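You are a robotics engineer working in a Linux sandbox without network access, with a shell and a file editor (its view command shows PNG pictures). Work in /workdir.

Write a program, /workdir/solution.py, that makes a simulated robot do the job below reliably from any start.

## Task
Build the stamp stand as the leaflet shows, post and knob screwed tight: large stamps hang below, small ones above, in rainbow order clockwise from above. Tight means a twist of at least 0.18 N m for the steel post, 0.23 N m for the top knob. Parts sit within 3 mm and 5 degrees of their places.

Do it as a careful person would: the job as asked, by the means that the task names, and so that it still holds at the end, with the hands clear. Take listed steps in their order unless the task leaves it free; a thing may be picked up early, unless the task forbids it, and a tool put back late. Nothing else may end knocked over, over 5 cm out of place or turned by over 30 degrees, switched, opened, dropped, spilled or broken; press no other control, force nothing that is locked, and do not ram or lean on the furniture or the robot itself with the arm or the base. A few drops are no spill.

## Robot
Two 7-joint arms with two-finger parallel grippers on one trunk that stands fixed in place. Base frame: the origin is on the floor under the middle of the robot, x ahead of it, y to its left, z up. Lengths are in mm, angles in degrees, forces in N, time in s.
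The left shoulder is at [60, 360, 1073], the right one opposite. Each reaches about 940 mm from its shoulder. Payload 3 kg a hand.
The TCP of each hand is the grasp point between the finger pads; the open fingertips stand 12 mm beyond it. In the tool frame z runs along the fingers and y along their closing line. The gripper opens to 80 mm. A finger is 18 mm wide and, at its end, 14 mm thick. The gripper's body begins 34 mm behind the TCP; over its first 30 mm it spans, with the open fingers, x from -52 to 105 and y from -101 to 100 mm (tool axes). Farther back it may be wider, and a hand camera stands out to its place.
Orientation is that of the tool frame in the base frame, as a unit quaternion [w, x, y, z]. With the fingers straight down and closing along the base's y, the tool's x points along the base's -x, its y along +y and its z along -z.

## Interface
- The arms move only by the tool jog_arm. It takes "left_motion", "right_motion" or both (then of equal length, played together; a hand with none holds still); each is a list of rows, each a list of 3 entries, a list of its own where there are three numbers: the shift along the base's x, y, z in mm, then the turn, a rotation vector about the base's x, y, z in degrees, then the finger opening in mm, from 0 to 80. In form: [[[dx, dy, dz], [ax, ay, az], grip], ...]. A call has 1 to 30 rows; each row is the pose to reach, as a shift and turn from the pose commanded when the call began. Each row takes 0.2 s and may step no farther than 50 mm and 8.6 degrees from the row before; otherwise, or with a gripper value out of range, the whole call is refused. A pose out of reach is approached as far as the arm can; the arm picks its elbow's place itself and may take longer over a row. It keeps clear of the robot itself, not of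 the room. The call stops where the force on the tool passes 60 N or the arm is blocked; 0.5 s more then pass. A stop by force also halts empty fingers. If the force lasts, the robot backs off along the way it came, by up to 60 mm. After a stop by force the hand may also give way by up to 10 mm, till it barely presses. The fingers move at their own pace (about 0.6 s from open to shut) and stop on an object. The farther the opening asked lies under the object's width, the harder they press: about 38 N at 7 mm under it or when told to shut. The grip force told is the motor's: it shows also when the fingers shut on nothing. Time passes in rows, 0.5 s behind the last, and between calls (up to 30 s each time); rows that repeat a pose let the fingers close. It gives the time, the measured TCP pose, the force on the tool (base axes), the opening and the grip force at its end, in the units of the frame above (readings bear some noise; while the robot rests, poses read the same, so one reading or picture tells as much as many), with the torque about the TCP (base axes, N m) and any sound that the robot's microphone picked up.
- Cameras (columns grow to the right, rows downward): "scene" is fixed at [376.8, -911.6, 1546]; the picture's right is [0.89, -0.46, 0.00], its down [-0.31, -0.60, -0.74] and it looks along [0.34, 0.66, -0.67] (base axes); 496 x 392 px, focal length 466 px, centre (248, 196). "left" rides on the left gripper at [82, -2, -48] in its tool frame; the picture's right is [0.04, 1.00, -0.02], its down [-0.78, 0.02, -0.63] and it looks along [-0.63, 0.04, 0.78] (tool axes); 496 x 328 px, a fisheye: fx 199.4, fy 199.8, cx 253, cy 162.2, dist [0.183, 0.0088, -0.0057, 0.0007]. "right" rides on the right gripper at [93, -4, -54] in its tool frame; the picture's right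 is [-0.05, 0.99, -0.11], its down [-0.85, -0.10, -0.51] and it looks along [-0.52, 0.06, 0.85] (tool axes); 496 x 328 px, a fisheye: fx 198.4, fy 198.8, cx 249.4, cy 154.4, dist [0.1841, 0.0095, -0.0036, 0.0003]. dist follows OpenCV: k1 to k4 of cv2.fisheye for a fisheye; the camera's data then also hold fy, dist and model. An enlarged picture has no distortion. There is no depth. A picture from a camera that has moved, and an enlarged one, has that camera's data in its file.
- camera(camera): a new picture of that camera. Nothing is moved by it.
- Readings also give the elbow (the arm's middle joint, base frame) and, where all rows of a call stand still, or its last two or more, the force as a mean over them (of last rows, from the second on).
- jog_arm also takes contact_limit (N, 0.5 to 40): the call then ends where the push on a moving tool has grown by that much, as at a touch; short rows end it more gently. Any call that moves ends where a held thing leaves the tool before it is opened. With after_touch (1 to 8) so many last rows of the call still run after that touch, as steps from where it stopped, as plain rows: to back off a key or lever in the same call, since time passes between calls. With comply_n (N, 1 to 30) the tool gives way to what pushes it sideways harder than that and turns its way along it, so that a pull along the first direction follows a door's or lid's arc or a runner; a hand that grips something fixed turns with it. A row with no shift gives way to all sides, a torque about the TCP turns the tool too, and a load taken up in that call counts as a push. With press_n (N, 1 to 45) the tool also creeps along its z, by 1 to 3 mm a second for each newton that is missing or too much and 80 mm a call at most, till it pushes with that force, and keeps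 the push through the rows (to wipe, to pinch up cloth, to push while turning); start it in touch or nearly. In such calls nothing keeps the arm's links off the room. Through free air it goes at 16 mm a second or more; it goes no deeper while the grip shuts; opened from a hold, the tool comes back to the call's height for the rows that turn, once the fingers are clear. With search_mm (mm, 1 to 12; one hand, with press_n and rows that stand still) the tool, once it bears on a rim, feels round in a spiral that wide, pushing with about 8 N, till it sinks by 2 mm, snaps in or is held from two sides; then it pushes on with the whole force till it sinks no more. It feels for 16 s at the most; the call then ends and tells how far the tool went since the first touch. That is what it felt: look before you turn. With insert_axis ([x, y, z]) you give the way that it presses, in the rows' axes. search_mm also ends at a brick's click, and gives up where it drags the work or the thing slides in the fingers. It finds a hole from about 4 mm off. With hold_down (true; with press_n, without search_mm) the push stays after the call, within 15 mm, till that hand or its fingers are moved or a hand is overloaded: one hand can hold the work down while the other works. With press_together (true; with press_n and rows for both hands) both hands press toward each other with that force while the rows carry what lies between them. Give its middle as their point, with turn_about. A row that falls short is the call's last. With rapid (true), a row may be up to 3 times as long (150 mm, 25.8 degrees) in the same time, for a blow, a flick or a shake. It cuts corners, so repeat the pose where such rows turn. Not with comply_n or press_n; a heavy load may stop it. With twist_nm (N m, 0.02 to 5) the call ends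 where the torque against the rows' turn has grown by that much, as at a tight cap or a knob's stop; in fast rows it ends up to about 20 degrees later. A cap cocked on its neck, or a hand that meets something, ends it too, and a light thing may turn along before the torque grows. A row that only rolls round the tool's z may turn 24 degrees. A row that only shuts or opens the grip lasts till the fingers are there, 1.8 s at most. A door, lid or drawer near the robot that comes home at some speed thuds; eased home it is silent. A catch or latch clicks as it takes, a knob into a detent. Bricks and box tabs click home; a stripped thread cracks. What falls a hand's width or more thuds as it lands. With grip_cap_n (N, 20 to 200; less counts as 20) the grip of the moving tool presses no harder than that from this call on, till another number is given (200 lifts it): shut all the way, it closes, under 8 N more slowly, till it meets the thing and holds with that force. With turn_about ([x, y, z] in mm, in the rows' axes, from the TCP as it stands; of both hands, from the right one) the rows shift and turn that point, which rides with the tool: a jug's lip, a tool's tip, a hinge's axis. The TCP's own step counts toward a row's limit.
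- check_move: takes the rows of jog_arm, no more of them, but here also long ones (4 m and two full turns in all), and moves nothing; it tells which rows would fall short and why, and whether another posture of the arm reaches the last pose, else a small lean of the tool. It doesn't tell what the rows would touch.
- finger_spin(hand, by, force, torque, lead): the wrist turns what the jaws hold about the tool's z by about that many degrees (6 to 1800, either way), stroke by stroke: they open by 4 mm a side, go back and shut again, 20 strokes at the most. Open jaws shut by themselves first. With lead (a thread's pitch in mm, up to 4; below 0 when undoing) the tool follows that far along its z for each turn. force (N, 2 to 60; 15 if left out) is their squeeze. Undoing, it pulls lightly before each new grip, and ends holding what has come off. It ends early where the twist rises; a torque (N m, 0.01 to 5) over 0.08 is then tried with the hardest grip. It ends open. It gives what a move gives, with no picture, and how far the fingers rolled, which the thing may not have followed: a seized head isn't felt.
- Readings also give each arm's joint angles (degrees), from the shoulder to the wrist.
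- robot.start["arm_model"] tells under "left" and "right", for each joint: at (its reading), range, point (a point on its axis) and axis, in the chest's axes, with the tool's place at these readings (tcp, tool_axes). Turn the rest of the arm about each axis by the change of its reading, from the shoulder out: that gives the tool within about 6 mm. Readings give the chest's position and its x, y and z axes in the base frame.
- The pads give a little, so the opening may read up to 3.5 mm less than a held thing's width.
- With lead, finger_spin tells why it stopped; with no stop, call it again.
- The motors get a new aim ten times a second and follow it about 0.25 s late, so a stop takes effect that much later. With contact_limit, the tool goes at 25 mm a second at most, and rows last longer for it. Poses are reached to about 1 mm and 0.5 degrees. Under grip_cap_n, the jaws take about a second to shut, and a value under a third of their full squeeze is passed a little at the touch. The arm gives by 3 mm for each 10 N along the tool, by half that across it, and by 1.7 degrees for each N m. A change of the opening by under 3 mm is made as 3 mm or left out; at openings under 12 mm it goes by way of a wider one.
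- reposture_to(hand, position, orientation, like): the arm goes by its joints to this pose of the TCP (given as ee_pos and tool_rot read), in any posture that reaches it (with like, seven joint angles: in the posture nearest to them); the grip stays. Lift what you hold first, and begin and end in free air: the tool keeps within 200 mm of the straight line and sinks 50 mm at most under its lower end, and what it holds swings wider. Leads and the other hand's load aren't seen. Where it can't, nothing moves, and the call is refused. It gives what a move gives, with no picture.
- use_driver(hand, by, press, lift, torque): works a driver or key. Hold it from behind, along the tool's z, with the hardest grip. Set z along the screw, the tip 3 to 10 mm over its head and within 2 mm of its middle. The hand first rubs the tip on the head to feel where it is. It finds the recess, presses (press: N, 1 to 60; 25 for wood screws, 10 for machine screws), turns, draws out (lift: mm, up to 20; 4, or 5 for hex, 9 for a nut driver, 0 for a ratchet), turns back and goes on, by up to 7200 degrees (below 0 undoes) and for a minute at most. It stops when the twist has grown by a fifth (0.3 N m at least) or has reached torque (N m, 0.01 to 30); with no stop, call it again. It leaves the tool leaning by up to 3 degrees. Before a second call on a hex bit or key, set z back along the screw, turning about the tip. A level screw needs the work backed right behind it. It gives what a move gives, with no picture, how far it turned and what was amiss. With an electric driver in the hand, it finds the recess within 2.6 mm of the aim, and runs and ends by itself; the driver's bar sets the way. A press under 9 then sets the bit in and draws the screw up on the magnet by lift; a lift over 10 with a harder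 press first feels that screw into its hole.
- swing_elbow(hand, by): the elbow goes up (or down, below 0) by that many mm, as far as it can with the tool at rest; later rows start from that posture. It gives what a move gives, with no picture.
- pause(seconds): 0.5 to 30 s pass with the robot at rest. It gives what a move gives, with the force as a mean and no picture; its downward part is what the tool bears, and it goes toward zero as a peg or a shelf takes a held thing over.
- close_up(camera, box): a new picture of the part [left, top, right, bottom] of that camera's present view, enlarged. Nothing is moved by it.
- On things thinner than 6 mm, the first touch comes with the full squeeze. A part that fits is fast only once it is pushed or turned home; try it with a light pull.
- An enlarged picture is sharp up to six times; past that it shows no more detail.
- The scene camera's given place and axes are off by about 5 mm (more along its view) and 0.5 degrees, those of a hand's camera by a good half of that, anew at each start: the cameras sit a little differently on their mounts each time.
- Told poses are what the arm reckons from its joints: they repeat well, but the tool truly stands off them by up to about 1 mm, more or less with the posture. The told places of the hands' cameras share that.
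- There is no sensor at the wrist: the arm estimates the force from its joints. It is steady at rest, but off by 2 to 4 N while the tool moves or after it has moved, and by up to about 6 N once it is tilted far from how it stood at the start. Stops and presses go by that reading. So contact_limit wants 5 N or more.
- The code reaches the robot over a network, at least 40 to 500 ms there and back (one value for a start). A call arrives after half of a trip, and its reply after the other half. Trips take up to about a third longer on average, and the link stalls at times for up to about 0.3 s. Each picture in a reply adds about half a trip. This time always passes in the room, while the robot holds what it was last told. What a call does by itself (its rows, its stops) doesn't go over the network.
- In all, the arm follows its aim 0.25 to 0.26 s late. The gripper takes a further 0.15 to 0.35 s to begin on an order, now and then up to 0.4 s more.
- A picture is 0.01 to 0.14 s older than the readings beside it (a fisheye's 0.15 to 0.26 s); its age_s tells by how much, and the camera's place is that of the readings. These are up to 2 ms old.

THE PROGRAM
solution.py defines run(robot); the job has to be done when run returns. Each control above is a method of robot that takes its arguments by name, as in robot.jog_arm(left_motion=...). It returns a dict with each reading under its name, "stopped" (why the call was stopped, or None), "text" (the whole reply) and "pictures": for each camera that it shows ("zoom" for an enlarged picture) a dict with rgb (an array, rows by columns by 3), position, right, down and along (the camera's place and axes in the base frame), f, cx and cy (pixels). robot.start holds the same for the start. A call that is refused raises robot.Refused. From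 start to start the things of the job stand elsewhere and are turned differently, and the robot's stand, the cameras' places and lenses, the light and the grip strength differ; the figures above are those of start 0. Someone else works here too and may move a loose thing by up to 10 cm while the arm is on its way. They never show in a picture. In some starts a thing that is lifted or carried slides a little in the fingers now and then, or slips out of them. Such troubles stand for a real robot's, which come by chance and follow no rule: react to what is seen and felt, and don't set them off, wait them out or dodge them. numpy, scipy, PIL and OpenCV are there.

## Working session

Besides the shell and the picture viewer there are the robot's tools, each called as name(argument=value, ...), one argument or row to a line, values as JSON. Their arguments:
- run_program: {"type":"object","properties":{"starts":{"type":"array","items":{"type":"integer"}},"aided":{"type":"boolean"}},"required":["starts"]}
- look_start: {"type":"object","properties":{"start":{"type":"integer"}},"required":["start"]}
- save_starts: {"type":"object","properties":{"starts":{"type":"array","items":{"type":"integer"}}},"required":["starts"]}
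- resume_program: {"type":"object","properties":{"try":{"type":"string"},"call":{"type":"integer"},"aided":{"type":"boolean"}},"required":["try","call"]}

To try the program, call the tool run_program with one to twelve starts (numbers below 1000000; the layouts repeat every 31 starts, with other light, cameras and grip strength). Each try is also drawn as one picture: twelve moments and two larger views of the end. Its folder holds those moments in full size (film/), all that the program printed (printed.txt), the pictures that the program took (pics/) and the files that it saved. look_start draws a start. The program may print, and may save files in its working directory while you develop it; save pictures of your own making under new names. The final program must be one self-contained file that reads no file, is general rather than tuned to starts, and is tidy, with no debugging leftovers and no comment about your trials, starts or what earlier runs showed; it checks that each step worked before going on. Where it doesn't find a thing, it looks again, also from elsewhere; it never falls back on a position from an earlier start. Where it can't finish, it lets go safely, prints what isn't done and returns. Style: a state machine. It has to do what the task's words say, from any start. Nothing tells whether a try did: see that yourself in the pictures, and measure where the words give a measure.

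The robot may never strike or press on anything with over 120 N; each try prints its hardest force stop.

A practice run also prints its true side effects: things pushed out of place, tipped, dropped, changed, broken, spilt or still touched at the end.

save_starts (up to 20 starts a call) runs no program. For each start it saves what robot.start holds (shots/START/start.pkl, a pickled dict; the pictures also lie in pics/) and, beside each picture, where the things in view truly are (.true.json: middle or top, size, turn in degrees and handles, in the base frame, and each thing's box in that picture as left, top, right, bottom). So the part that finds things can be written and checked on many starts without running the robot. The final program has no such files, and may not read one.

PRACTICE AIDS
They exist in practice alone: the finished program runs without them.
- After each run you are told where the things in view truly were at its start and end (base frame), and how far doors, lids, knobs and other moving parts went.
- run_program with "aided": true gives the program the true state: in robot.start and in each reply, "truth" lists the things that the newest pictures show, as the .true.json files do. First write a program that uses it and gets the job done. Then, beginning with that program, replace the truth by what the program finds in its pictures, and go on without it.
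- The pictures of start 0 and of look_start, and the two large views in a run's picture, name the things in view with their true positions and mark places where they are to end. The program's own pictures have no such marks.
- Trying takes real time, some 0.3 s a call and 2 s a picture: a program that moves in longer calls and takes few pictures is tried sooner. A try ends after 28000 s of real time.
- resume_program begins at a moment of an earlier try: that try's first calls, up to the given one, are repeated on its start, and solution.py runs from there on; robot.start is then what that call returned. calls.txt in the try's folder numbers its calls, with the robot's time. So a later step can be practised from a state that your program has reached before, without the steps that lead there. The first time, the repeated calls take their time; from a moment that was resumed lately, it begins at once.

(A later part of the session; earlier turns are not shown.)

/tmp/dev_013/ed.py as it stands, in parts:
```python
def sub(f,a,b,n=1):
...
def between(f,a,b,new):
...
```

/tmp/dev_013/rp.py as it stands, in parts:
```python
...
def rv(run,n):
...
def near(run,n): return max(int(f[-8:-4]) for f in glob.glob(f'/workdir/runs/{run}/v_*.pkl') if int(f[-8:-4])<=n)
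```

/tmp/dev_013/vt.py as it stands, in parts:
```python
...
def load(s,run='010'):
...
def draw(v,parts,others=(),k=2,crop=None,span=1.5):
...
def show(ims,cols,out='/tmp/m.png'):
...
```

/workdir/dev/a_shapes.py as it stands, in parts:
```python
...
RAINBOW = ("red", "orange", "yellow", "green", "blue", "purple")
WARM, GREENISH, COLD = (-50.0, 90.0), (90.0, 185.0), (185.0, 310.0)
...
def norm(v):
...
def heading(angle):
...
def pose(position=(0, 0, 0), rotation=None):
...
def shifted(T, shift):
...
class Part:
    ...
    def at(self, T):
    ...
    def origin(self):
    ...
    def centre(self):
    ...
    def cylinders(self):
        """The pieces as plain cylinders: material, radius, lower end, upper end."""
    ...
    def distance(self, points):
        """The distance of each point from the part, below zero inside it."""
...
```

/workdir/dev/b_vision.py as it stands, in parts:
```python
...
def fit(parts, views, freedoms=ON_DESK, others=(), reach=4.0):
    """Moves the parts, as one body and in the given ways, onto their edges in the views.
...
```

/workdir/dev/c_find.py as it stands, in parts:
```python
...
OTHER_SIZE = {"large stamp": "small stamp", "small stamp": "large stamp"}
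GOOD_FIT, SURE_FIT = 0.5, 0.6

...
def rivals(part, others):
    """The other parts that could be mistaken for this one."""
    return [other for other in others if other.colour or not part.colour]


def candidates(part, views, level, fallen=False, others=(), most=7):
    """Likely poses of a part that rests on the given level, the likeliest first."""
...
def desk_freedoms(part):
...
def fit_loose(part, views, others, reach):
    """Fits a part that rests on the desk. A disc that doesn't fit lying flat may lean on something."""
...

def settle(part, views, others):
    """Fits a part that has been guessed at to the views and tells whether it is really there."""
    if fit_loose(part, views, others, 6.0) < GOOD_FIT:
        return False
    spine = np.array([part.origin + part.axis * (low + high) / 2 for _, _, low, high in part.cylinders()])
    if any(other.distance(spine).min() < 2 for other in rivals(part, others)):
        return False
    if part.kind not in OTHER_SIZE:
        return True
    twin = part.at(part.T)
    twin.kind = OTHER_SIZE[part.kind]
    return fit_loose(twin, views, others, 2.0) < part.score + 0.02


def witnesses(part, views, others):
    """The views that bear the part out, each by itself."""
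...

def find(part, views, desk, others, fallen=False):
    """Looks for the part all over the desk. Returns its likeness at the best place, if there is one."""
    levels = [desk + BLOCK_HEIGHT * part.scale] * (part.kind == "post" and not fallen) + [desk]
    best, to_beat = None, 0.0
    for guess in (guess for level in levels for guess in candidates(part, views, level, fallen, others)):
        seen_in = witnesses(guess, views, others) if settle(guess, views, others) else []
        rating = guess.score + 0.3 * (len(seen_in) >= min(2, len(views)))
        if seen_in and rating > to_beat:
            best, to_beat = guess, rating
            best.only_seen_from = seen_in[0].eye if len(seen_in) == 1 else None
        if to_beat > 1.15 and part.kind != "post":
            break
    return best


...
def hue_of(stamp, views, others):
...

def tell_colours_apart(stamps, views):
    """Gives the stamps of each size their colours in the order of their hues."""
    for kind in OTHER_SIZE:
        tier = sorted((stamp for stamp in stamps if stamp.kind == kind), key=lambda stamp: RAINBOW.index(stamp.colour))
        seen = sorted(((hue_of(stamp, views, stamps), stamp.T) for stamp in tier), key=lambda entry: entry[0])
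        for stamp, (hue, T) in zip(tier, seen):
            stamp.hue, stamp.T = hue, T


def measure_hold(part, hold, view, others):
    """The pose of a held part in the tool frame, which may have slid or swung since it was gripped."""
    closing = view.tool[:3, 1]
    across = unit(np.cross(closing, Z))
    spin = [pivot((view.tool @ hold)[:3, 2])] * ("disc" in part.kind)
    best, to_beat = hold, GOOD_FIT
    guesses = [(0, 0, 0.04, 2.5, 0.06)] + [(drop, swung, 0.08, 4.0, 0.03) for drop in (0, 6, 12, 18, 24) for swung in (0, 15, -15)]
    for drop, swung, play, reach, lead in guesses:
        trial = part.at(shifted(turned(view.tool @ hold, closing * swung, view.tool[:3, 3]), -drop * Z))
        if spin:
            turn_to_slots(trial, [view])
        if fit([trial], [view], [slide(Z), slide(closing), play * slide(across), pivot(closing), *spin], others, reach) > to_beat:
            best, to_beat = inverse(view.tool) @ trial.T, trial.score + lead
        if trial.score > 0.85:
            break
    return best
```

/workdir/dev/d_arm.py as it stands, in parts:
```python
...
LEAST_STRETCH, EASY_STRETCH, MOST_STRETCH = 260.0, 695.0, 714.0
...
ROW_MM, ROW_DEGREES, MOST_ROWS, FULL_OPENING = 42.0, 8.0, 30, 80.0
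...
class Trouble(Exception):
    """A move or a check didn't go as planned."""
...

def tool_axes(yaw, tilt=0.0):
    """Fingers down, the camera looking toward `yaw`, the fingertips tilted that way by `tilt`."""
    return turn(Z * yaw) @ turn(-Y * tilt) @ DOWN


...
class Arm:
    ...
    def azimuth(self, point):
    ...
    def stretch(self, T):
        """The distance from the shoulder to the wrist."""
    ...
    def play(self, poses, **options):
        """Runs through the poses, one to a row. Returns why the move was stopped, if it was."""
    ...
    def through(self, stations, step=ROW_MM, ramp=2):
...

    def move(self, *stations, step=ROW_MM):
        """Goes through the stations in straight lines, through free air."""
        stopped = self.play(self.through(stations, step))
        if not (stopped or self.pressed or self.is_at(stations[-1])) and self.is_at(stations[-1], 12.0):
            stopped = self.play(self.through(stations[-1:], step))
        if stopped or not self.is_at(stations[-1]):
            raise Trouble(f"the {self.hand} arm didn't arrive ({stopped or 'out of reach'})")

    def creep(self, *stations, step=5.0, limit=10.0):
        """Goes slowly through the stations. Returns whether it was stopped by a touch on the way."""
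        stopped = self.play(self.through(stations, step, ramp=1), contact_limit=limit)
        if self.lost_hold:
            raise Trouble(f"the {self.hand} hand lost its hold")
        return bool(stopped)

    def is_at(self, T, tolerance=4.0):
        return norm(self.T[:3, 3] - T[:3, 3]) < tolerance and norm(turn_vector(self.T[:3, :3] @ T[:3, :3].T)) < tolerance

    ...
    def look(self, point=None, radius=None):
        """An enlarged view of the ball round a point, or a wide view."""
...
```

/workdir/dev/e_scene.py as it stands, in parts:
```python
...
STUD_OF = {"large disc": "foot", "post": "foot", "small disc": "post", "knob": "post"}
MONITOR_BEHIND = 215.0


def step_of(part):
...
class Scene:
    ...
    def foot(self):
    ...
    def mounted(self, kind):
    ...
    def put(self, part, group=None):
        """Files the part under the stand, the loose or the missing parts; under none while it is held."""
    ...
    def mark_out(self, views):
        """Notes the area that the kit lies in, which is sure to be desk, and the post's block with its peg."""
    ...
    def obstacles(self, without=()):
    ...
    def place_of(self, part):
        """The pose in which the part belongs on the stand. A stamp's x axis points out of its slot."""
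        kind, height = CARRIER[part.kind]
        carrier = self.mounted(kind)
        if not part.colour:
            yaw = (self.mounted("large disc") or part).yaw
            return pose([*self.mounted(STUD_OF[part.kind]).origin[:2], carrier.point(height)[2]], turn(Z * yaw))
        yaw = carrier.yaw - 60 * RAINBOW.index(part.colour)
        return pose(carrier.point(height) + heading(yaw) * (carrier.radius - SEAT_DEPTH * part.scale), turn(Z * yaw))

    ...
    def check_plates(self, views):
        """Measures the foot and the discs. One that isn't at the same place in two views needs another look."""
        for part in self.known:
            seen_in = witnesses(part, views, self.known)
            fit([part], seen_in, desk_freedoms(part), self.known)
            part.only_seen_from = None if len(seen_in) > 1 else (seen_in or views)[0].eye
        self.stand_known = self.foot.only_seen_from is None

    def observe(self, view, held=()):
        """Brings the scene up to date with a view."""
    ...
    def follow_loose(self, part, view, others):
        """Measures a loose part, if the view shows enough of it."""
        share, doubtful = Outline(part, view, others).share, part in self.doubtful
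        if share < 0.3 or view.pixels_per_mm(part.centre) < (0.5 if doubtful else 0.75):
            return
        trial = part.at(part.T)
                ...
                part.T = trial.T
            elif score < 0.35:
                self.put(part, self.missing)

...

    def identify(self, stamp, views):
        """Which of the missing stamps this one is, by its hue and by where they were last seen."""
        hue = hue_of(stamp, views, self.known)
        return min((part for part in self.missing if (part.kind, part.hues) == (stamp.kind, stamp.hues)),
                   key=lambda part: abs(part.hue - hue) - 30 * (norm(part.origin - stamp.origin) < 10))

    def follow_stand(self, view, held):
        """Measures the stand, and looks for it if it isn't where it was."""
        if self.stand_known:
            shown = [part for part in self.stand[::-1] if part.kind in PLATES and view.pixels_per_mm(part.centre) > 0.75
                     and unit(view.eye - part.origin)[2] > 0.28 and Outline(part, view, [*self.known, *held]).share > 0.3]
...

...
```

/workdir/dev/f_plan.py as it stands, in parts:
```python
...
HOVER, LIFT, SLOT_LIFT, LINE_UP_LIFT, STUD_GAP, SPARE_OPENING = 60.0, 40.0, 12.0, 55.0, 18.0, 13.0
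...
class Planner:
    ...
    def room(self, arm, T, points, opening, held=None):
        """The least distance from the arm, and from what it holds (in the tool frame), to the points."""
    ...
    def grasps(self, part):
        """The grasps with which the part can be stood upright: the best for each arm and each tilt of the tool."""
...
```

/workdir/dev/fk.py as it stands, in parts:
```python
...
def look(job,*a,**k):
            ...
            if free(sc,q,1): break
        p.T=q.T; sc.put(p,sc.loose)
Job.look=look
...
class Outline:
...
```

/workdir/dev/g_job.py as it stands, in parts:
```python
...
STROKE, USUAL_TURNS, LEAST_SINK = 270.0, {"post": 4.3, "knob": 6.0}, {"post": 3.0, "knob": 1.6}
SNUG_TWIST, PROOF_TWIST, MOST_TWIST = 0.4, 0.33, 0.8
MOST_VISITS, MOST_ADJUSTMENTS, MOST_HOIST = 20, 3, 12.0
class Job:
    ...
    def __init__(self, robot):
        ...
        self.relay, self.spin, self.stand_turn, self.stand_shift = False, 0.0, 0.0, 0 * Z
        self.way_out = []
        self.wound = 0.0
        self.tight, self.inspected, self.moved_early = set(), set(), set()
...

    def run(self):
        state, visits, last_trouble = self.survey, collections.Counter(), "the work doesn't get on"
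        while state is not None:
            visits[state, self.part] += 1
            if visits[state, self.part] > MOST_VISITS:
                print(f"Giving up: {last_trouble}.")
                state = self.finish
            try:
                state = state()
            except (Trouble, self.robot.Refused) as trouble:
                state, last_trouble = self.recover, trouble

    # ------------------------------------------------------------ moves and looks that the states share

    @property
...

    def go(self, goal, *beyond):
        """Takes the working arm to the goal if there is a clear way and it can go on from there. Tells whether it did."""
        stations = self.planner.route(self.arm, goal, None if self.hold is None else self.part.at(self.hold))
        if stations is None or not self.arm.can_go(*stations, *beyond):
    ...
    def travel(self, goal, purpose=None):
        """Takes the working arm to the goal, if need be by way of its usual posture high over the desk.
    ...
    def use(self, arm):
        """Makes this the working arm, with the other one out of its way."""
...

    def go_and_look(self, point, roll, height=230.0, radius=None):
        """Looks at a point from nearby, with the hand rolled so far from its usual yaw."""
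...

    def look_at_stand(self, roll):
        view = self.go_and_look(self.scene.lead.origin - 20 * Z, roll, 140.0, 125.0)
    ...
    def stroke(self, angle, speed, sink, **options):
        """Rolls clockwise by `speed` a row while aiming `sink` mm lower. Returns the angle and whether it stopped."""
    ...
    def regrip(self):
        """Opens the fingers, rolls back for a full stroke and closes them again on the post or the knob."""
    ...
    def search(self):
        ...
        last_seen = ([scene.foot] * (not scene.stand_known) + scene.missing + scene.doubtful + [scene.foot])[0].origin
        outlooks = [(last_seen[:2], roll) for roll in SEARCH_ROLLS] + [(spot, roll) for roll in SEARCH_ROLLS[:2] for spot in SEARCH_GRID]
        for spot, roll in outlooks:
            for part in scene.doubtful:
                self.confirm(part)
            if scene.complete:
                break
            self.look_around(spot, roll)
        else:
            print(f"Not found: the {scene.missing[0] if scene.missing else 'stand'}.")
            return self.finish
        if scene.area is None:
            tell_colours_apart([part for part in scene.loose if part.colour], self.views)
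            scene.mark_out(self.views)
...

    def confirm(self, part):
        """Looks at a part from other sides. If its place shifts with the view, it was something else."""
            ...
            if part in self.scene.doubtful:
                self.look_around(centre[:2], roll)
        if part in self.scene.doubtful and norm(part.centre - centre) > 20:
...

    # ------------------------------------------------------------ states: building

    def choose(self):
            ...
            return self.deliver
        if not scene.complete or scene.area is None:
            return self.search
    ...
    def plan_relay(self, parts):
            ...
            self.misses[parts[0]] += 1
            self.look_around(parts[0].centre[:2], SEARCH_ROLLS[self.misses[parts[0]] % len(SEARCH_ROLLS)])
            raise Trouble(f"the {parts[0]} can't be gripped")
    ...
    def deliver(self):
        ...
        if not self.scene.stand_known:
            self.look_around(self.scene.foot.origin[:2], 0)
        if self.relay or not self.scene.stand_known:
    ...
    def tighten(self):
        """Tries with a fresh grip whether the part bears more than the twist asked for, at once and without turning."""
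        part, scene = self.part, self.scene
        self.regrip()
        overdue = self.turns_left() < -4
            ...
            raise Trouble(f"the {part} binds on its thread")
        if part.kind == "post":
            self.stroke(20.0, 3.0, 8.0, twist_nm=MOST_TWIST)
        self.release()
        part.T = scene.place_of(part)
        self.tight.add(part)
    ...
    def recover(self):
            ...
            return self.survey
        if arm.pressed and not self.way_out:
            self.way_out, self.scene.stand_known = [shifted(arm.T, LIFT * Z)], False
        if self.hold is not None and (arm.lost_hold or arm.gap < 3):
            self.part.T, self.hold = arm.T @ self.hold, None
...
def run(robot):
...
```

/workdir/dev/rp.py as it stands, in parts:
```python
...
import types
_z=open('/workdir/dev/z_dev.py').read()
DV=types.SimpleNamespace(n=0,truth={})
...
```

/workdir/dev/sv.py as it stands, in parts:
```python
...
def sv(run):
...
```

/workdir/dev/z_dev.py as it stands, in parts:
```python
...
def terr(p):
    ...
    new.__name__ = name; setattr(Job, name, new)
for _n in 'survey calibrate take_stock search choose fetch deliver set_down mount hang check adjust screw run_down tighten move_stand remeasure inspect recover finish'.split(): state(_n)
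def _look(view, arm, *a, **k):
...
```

```bash
cd /workdir/dev && cat > /tmp/e.py <<'EOF'
exec(open('/workdir/dev/ed.py').read())
between('g_job.py','''        for spot, roll in outlooks:
            for part in scene.doubtful:''','    def confirm(','''        for spot, roll in outlooks:
            if scene.missing or not scene.stand_known:
                self.look_around(spot, roll)
            for part in scene.doubtful:
                self.confirm(part)
            if scene.complete:
                return self.sort_out if scene.area is None else self.choose
        print(f"Not found: the {[*scene.missing, *scene.doubtful, 'stand'][0]}.")
        return self.finish

''')
sub('g_job.py','''    # ------------------------------------------------------------ states: building''','''    def sort_out(self):
        """Settles the stamps' colours and the kit's area, once all parts have been found."""
        tell_colours_apart([part for part in self.scene.loose if part.colour])
        self.scene.mark_out(self.views)
        return self.choose

    # ------------------------------------------------------------ states: building''')
sub('g_job.py','if not scene.complete or scene.area is None:','if not scene.complete:')
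between('g_job.py','    def go_and_look(','    def look_at_stand','''    def go_and_look(self, point, roll, height, radius=None):
        """Looks at a point from nearby, with the hand rolled so far from its usual yaw."""
        nearest = min(self.arms, key=lambda arm: norm(point - arm.shoulder) - 150 * (arm is self.arm))
        arm = self.use(nearest) if self.hold is None else self.arm
        yaw = arm.azimuth(point) - arm.side * roll
        T = pose(point - 70 * heading(yaw) + height * Z, tool_axes(yaw))
        points = self.scene.obstacles()
        while arm.stretch(T) > EASY_STRETCH or self.planner.room(arm, T, points, FULL_OPENING, self.load()) < 25:
            T = shifted(T, 10 * Z - 15 * heading(arm.azimuth(T[:3, 3])))
        self.travel(T)
        return self.look(None if radius is None else point, radius)

    def look_around(self, spot, roll):
        """Takes a wide view of the desk round a spot, if the hand can get there."""
        with contextlib.suppress(NoWay):
            self.go_and_look(np.array([*spot[:2], self.scene.desk]), roll, 240.0)

''')
sub('g_job.py','''    def go(self''','''    def load(self):
        """The held part in the tool frame, if there is one."""
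        return None if self.hold is None else self.part.at(self.hold)

    def go(self''')
sub('g_job.py','goal, None if self.hold is None else self.part.at(self.hold))','goal, self.load())')
sub('g_job.py','(last_seen[:2], roll)','(last_seen, roll)')
sub('g_job.py','self.look_around(centre[:2], roll)','self.look_around(centre, roll)')
sub('g_job.py','parts[0].centre[:2]','parts[0].centre')
sub('g_job.py','self.scene.foot.origin[:2], 0','self.scene.foot.origin, 0')
between('c_find.py','def tell_colours_apart','def measure_hold','''def tell_colours_apart(stamps):
    """Gives the stamps of each size their colours in the order of their hues."""
    for kind in OTHER_SIZE:
        tier = sorted((stamp for stamp in stamps if stamp.kind == kind), key=lambda stamp: RAINBOW.index(stamp.colour))
        seen = sorted(((stamp.hue, stamp.T) for stamp in tier), key=lambda entry: entry[0])
        for stamp, (hue, T) in zip(tier, seen):
            stamp.hue, stamp.T = hue, T


''')
between('e_scene.py','    def identify(','    def follow_stand','''    def identify(self, stamp, views):
        """Which of the missing stamps this one is, by its hue and by where they were last seen."""
        hue = hue_of(stamp, views, self.known)
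        part = min((part for part in self.missing if (part.kind, part.hues) == (stamp.kind, stamp.hues)),
                   key=lambda part: abs(part.hue - hue) - 30 * (norm(part.origin - stamp.origin) < 10))
        if self.area is None:
            part.hue = hue
        return part

''')
sub('d_arm.py','''def tool_axes(''','''class Bump(Trouble):
    """A move through what should have been free air met something."""


def tool_axes(''')
between('d_arm.py','    def move(self','    def creep(','''    def move(self, *stations, step=ROW_MM):
        """Goes through the stations in straight lines, through free air. If it meets something, it draws back."""
        start, goal, poses = self.T, stations[-1], self.through(stations, step)
        stopped = self.play(poses)
        if not (stopped or self.pressed or self.is_at(goal)) and self.is_at(goal, 12.0):
            stopped = self.play(self.through([goal], step))
        if self.lost_hold and stopped:
            raise Trouble(f"the {self.hand} hand lost its hold")
        if stopped or self.pressed and not self.is_at(goal):
            gaps = [norm((T - self.T)[:3, 3]) for T in poses]
            behind = [T for T, gap in zip(poses[:np.argmin(gaps)], gaps) if gap > 30]
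            self.play(self.through([start, *behind][-1:], 10.0))
            raise Bump(f"the {self.hand} arm met something on its way")
        if not self.is_at(goal):
            raise Trouble(f"the {self.hand} arm fell short")

''')
between('g_job.py','    def run(self):','    # ------------------------------------------------------------ moves','''    def run(self):
        state, visits = self.survey, collections.Counter()
        while state is not None:
            visits[state, self.part] += 1
            if visits[state, self.part] > MOST_VISITS:
                print(f"Giving up: {self.trouble or 'the work does not get on'}.")
                state = self.finish
            try:
                state = state()
            except (Trouble, self.robot.Refused) as trouble:
                state, self.trouble = self.recover, trouble

''')
sub('g_job.py','''        self.way_out = []
        self.wound''','''        self.way_out, self.trouble = [], None
        self.wound''')
sub('g_job.py','''        if arm.pressed and not self.way_out:
            self.way_out, self.scene.stand_known = [shifted(arm.T, LIFT * Z)], False
''','''        if isinstance(self.trouble, Bump):
            self.scene.stand_known = False
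''')
# the post's last stroke, the small disc's lead
sub('g_job.py','''            self.stroke(20.0, 3.0, 8.0, twist_nm=MOST_TWIST)
''','''            return self.bed_in
        return self.let_go

    def bed_in(self):
        """Keeps a firm twist on the post for a while, so that it doesn't give when the knob is tightened on it."""
        self.stroke(72.0, 0.3, 12.0)
        return self.let_go

    def let_go(self):
        """Lets go of the tight post or knob."""
        part, scene = self.part, self.scene
''')
sub('g_job.py','''        if part.kind == "post":
            return self.bed_in
        return self.let_go
''','''        return self.bed_in if part.kind == "post" else self.let_go
''')
sub('g_job.py','''        part, scene = self.part, self.scene
        self.regrip()''','''        part = self.part
        self.regrip()''')
sub('g_job.py','SNUG_TWIST, PROOF_TWIST, MOST_TWIST = 0.4, 0.33, 0.8','SNUG_TWIST, PROOF_TWIST = 0.4, 0.33')
sub('e_scene.py','''            yaw = (self.mounted("large disc") or part).yaw
''','''            yaw = (self.mounted("large disc") or part).yaw + KNOB_DRAG * (part.kind == "small disc" and not self.mounted("knob"))
''')
sub('e_scene.py','MONITOR_BEHIND = 215.0\n','MONITOR_BEHIND = 215.0\nKNOB_DRAG = 1.5  # how far tightening the knob turns the small disc along\n')
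sub('z_dev.py','take_stock search choose','take_stock search sort_out choose')
sub('z_dev.py','run_down tighten move_stand','run_down tighten bed_in let_go move_stand')
EOF
python3 /tmp/e.py; ./mk; cat > /tmp/q.py <<'EOF'
exec(open('/workdir/dev/sv.py').read())
job,views=sv('015_start13'); sc=job.scene
p=[p for p in sc.loose if str(p)=='large red stamp'][0]; print(p.origin,terr(p))
for q in sc.loose:
  if q.kind=='large stamp' and q.hues==WARM:
    o=[x for x in sc.known if x is not q]; print(q,q.origin,[(g.origin.round(),settle(g,views,o),round(g.score,2),len(witnesses(g,views,o))) for g in candidates(q,views,sc.desk,False,o)])
ims=[draw(v,sc.known,k=1) for v in (views[1],views[3],views[0])]
for n in (78,82,86):
    n=near('015_start15',n); job,v=rv('015_start15',n); sc=job.scene; sc.observe(v); d=[p for p in sc.loose+sc.missing if p.kind=='large disc'][0]
    print(n,[str(p) for p in sc.missing],[str(p) for p in sc.doubtful],d.axis,d.lowest-sc.desk,terr(d),len(job.planner.grasps(d))); ims.append(draw(v,sc.known,k=1))
show(ims,3)
EOF
python3 /tmp/q.py
```

```text
[ 540.4  -162.91  742.94] err [ 1.4  -0.91  0.22] tilt 0 yaw -142.0
large orange stamp [ 600.52 -458.    742.94] [(array([ 599., -457.,  743.]), True, 0.75, 3), (array([ 588., -450.,  743.]), False, 0.28, 1), (array([ 528., -151.,  743.]), False, 0.24, 0), (array([ 497., -541.,  743.]), False, 0.32, 0), (array([ 648., -341.,  743.]), False, 0.23, 0), (array([ 570., -527.,  743.]), False, 0.21, 0), (array([ 493., -555.,  743.]), False, 0.34, 0)]
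large yellow stamp [ 510.65 -552.36  742.94] [(array([ 507., -552.,  743.]), True, 0.74, 2), (array([ 528., -151.,  743.]), False, 0.24, 0), (array([ 588., -447.,  743.]), False, 0.35, 1), (array([ 518., -559.,  743.]), False, 0.41, 2), (array([ 497., -541.,  743.]), False, 0.25, 0), (array([ 648., -341.,  743.]), False, 0.23, 0), (array([ 570., -527.,  743.]), False, 0.26, 0)]
large red stamp [ 540.4  -162.91  742.94] [(array([ 539., -165.,  743.]), False, 0.57, 2), (array([ 528., -151.,  743.]), False, 0.26, 1), (array([ 588., -447.,  743.]), False, 0.35, 1), (array([ 497., -541.,  743.]), False, 0.32, 0), (array([ 648., -341.,  743.]), False, 0.23, 0), (array([ 570., -527.,  743.]), False, 0.26, 0), (array([ 493., -555.,  743.]), False, 0.34, 0)]
78 ['large disc'] [] [ 0. -0.  1.] 126.39914018819195 err [ 23.23 -55.02 118.24] tilt 6 yaw -104.0 dyaw 7.4 14
82 ['small green stamp'] ['large disc'] [-0.1   0.06  0.99] -0.616253838684429 err [ 1.15 -0.01  0.55] tilt 6 yaw -104.0 dyaw 0.3 14
86 ['small green stamp'] ['large disc'] [-0.1   0.06  0.99] -1.6210950989948287 err [ 1.34  0.32 -0.17] tilt 6 yaw -104.0 dyaw 0.2 14
```

View /tmp/m.png

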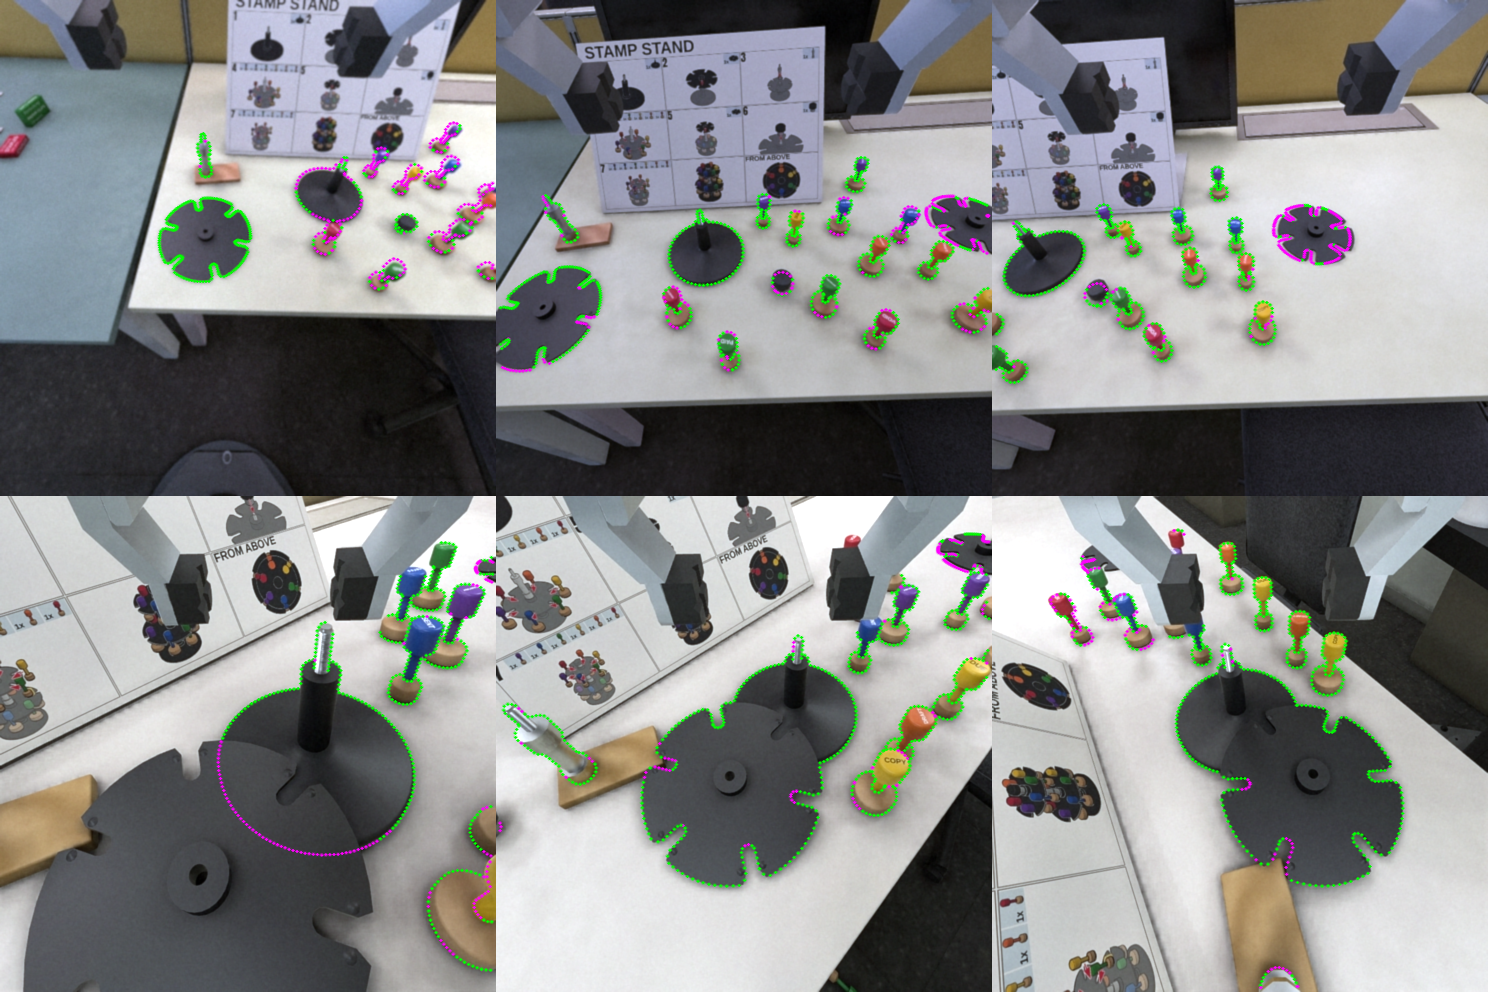

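```bash
cd /workdir/dev && cat > /tmp/e.py <<'EOF'
exec(open('/workdir/dev/ed.py').read())
between('c_find.py','def settle(','def find(part','''def single_scores(part, views, others):
    """How well the part fits each view by itself."""
    return np.array([fit([part.at(part.T)], [view], desk_freedoms(part), others) if Outline(part, view, others).share > 0.3 else 0.0
                     for view in views])


def witnesses(part, views, others):
    """Fits a part that has been guessed at, and returns the views that bear it out."""
    if fit_loose(part, views, others, 6.0) < POOR_FIT:
        return []
    spine = np.array([part.origin + part.axis * (low + high) / 2 for _, _, low, high in part.cylinders()])
    if any(other.distance(spine).min() < 2 for other in rivals(part, others)):
        return []
    scores = single_scores(part, views, others)
    if part.kind in OTHER_SIZE and scores.max() >= SURE_FIT:
        twin = part.at(part.T)
        twin.kind = OTHER_SIZE[part.kind]
        if single_scores(twin, views, others)[scores > 0].sum() > scores.sum() + 0.02:
            return []
    return [view for view, score in zip(views, scores) if score >= SURE_FIT]


''')
sub('c_find.py','witnesses(guess, views, others) if settle(guess, views, others) else []','witnesses(guess, views, others)')
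sub('c_find.py','if other.colour or not part.colour]','if other is not part and (other.colour or not part.colour)]')
sub('c_find.py','GOOD_FIT, SURE_FIT = 0.5, 0.6','POOR_FIT, GOOD_FIT, SURE_FIT = 0.38, 0.5, 0.6')
sub('e_scene.py','score < 0.35','score < POOR_FIT')
sub('e_scene.py','''            fit([part], seen_in, desk_freedoms(part), self.known)
''','')
sub('fk.py',"p.T=q.T; sc.put(p,sc.loose)","p.T=q.T; p.only_seen_from=None; sc.put(p,sc.loose)")
EOF
python3 /tmp/e.py; ./mk STOP_TIME=2000; export OMP_NUM_THREADS=1 OPENBLAS_NUM_THREADS=1; python3 bf.py 0,1,2,3,4,5,6,7 > /tmp/a.txt & python3 bf.py 8,9,10,11,12,13,14,15 > /tmp/b.txt; wait; cat /tmp/a.txt /tmp/b.txt | cut -c1-50 | paste - - ; ./fks 0 6 0.1
```

```text
True [] == 015_start0 4s missing []	         knob up [ 544. -136.  753.] e -1 joint 0.
True [] == 015_start1 6s missing []	   FALSE large orange stamp up [ 776. -418.  740.]
         knob up [ 665. -319.  740.] e -1 joint 0.	True [] == 013_start2 4s missing []
         knob up [636. 245. 756.] e -1 joint 0.00 	True [] == 013_start3 4s missing []
         knob up [539.   6. 753.] e -1 joint 0.00 	True ['large purple stamp'] == 015_start4 6s missi
         large purple stamp up [ 389. -630.  749.]	         knob up [672.  60. 749.] e -1 joint 0.00 
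True [] == 015_start5 6s missing []	         knob up [771.  42. 760.] e -1 joint 0.00 
True [] == 015_start6 10s missing []	         knob up [853. 291. 749.] e -1 joint 0.00 
True [] == 015_start7 6s missing []	         knob up [670.  48. 759.] e -1 joint 0.00 
True [] == 015_start8 9s missing []	         knob up [771.  23. 749.] e -1 joint 0.00 
True [] == 015_start9 7s missing []	         knob up [822. 167. 742.] e -1 joint 0.00 
True [] == 013_start10 8s missing []	         knob up [701. 185. 745.] e -1 joint 0.00 
True [] == 015_start11 5s missing []	         knob up [808.  69. 759.] e -1 joint 0.00 
True [] == 015_start12 5s missing []	         knob up [691. 140. 752.] e -1 joint 0.00 
True [] == 015_start13 8s missing []	         knob up [ 572. -315.  743.] e -1 joint 0.
True [] == 013_start14 5s missing []	         knob up [528. -53. 750.] e -1 joint 0.00 
True [] == 015_start15 6s missing []	         knob up [742. 268. 751.] e -1 joint 0.00 
0 12 ok 25s DROP Lpurple, !right hand lost its hold x2, turn x2, SHIFT, relay Sred x2, DROP Sred, relay Lpurple
2 0 FAIL 79s DROP post x3, !left hand lost its hold x2, relay post x3, !right hand lost its hold x2, turn, DROP Lgreen, relay Lgreen, !small green stamp can't be gripped x20
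3 1 ok 21s DROP Lred, !right hand lost its hold x2, relay Lred, relay knob, DROP Spurple, relay Spurple
4 10 ok 28s relay knob x2, DROP Lgreen, !left hand lost its hold x2, turn x3, relay Lgreen, DROP knob, relay Sgreen
5 4 ok 18s DROP Lred, !right hand lost its hold, SHIFT, relay Sgreen, relay Lred, turn, DROP Sorange, !left hand lost its hold, relay Sorange
ok: 5 of 6
```

```bash
cd /workdir/dev && ls /tmp/fk_2_*; cat tops.py why.py; python3 tops.py 2_3
```

```text
/tmp/fk_2_1.pkl
/tmp/fk_2_2.pkl
/tmp/fk_2_3.pkl
__name__='x'; exec(open('/workdir/dev/fk.py').read())
ims=[]
for s in sys.argv[1:]:
    job=ld(sorted(glob.glob(f'/tmp/fk_{s}_*'))[-1][8:-4]); im=top(job,0.42); cv2.putText(im,s,(5,20),0,0.6,(0,0,0)); ims.append(im[:290])
show(ims,3)
"""why.py pdrop seeds... : first failing route of each seed"""
__name__='x'; exec(open('/workdir/dev/fk.py').read())
PD=float(sys.argv[1]); _r=Planner.route
class Stop(Exception): pass
def route(pl,arm,goal,held=None):
    r=_r(pl,arm,goal,held)
    if r is None:
        pts=pl.scene.obstacles(); L=lambda T:(T[:3,3]-pl.scene.foot.origin).round()
        d=lambda T:'%s lean %s roll %.0f st %.0f room %.0f/%.0f'%(L(T),(np.degrees(np.arcsin(T[:2,2]))).round(),arm.roll(T),arm.stretch(T),pl.room(arm,T,pts,arm.gap,held),pl.room(arm,T,pts,arm.gap))
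        print(seed,job.robot.state,job.part,arm.hand,'foot',pl.scene.foot.origin[:2].round())
        for T in (arm.T,goal): print('  ',d(T),'up',[(round(pl.room(arm,U,pts,arm.gap,held))) for z in(20,40,80,120,180) for U in [shifted(T,Z*z)]])
        raise Stop
    return r
Planner.route=route
for seed in map(int,sys.argv[2:]):
    job=make(seed)
    try: job.run()
    except Stop: passTraceback (most recent call last):
  File "/workdir/dev/tops.py", line 4, in <module>
    job=ld(sorted(glob.glob(f'/tmp/fk_{s}_*'))[-1][8:-4]); im=top(job,0.42); cv2.putText(im,s,(5,20),0,0.6,(0,0,0)); ims.append(im[:290])
           ~~~~~~~~~~~~~~~~~~~~~~~~~~~~~~~~~~~^^^^
IndexError: list index out of range
```

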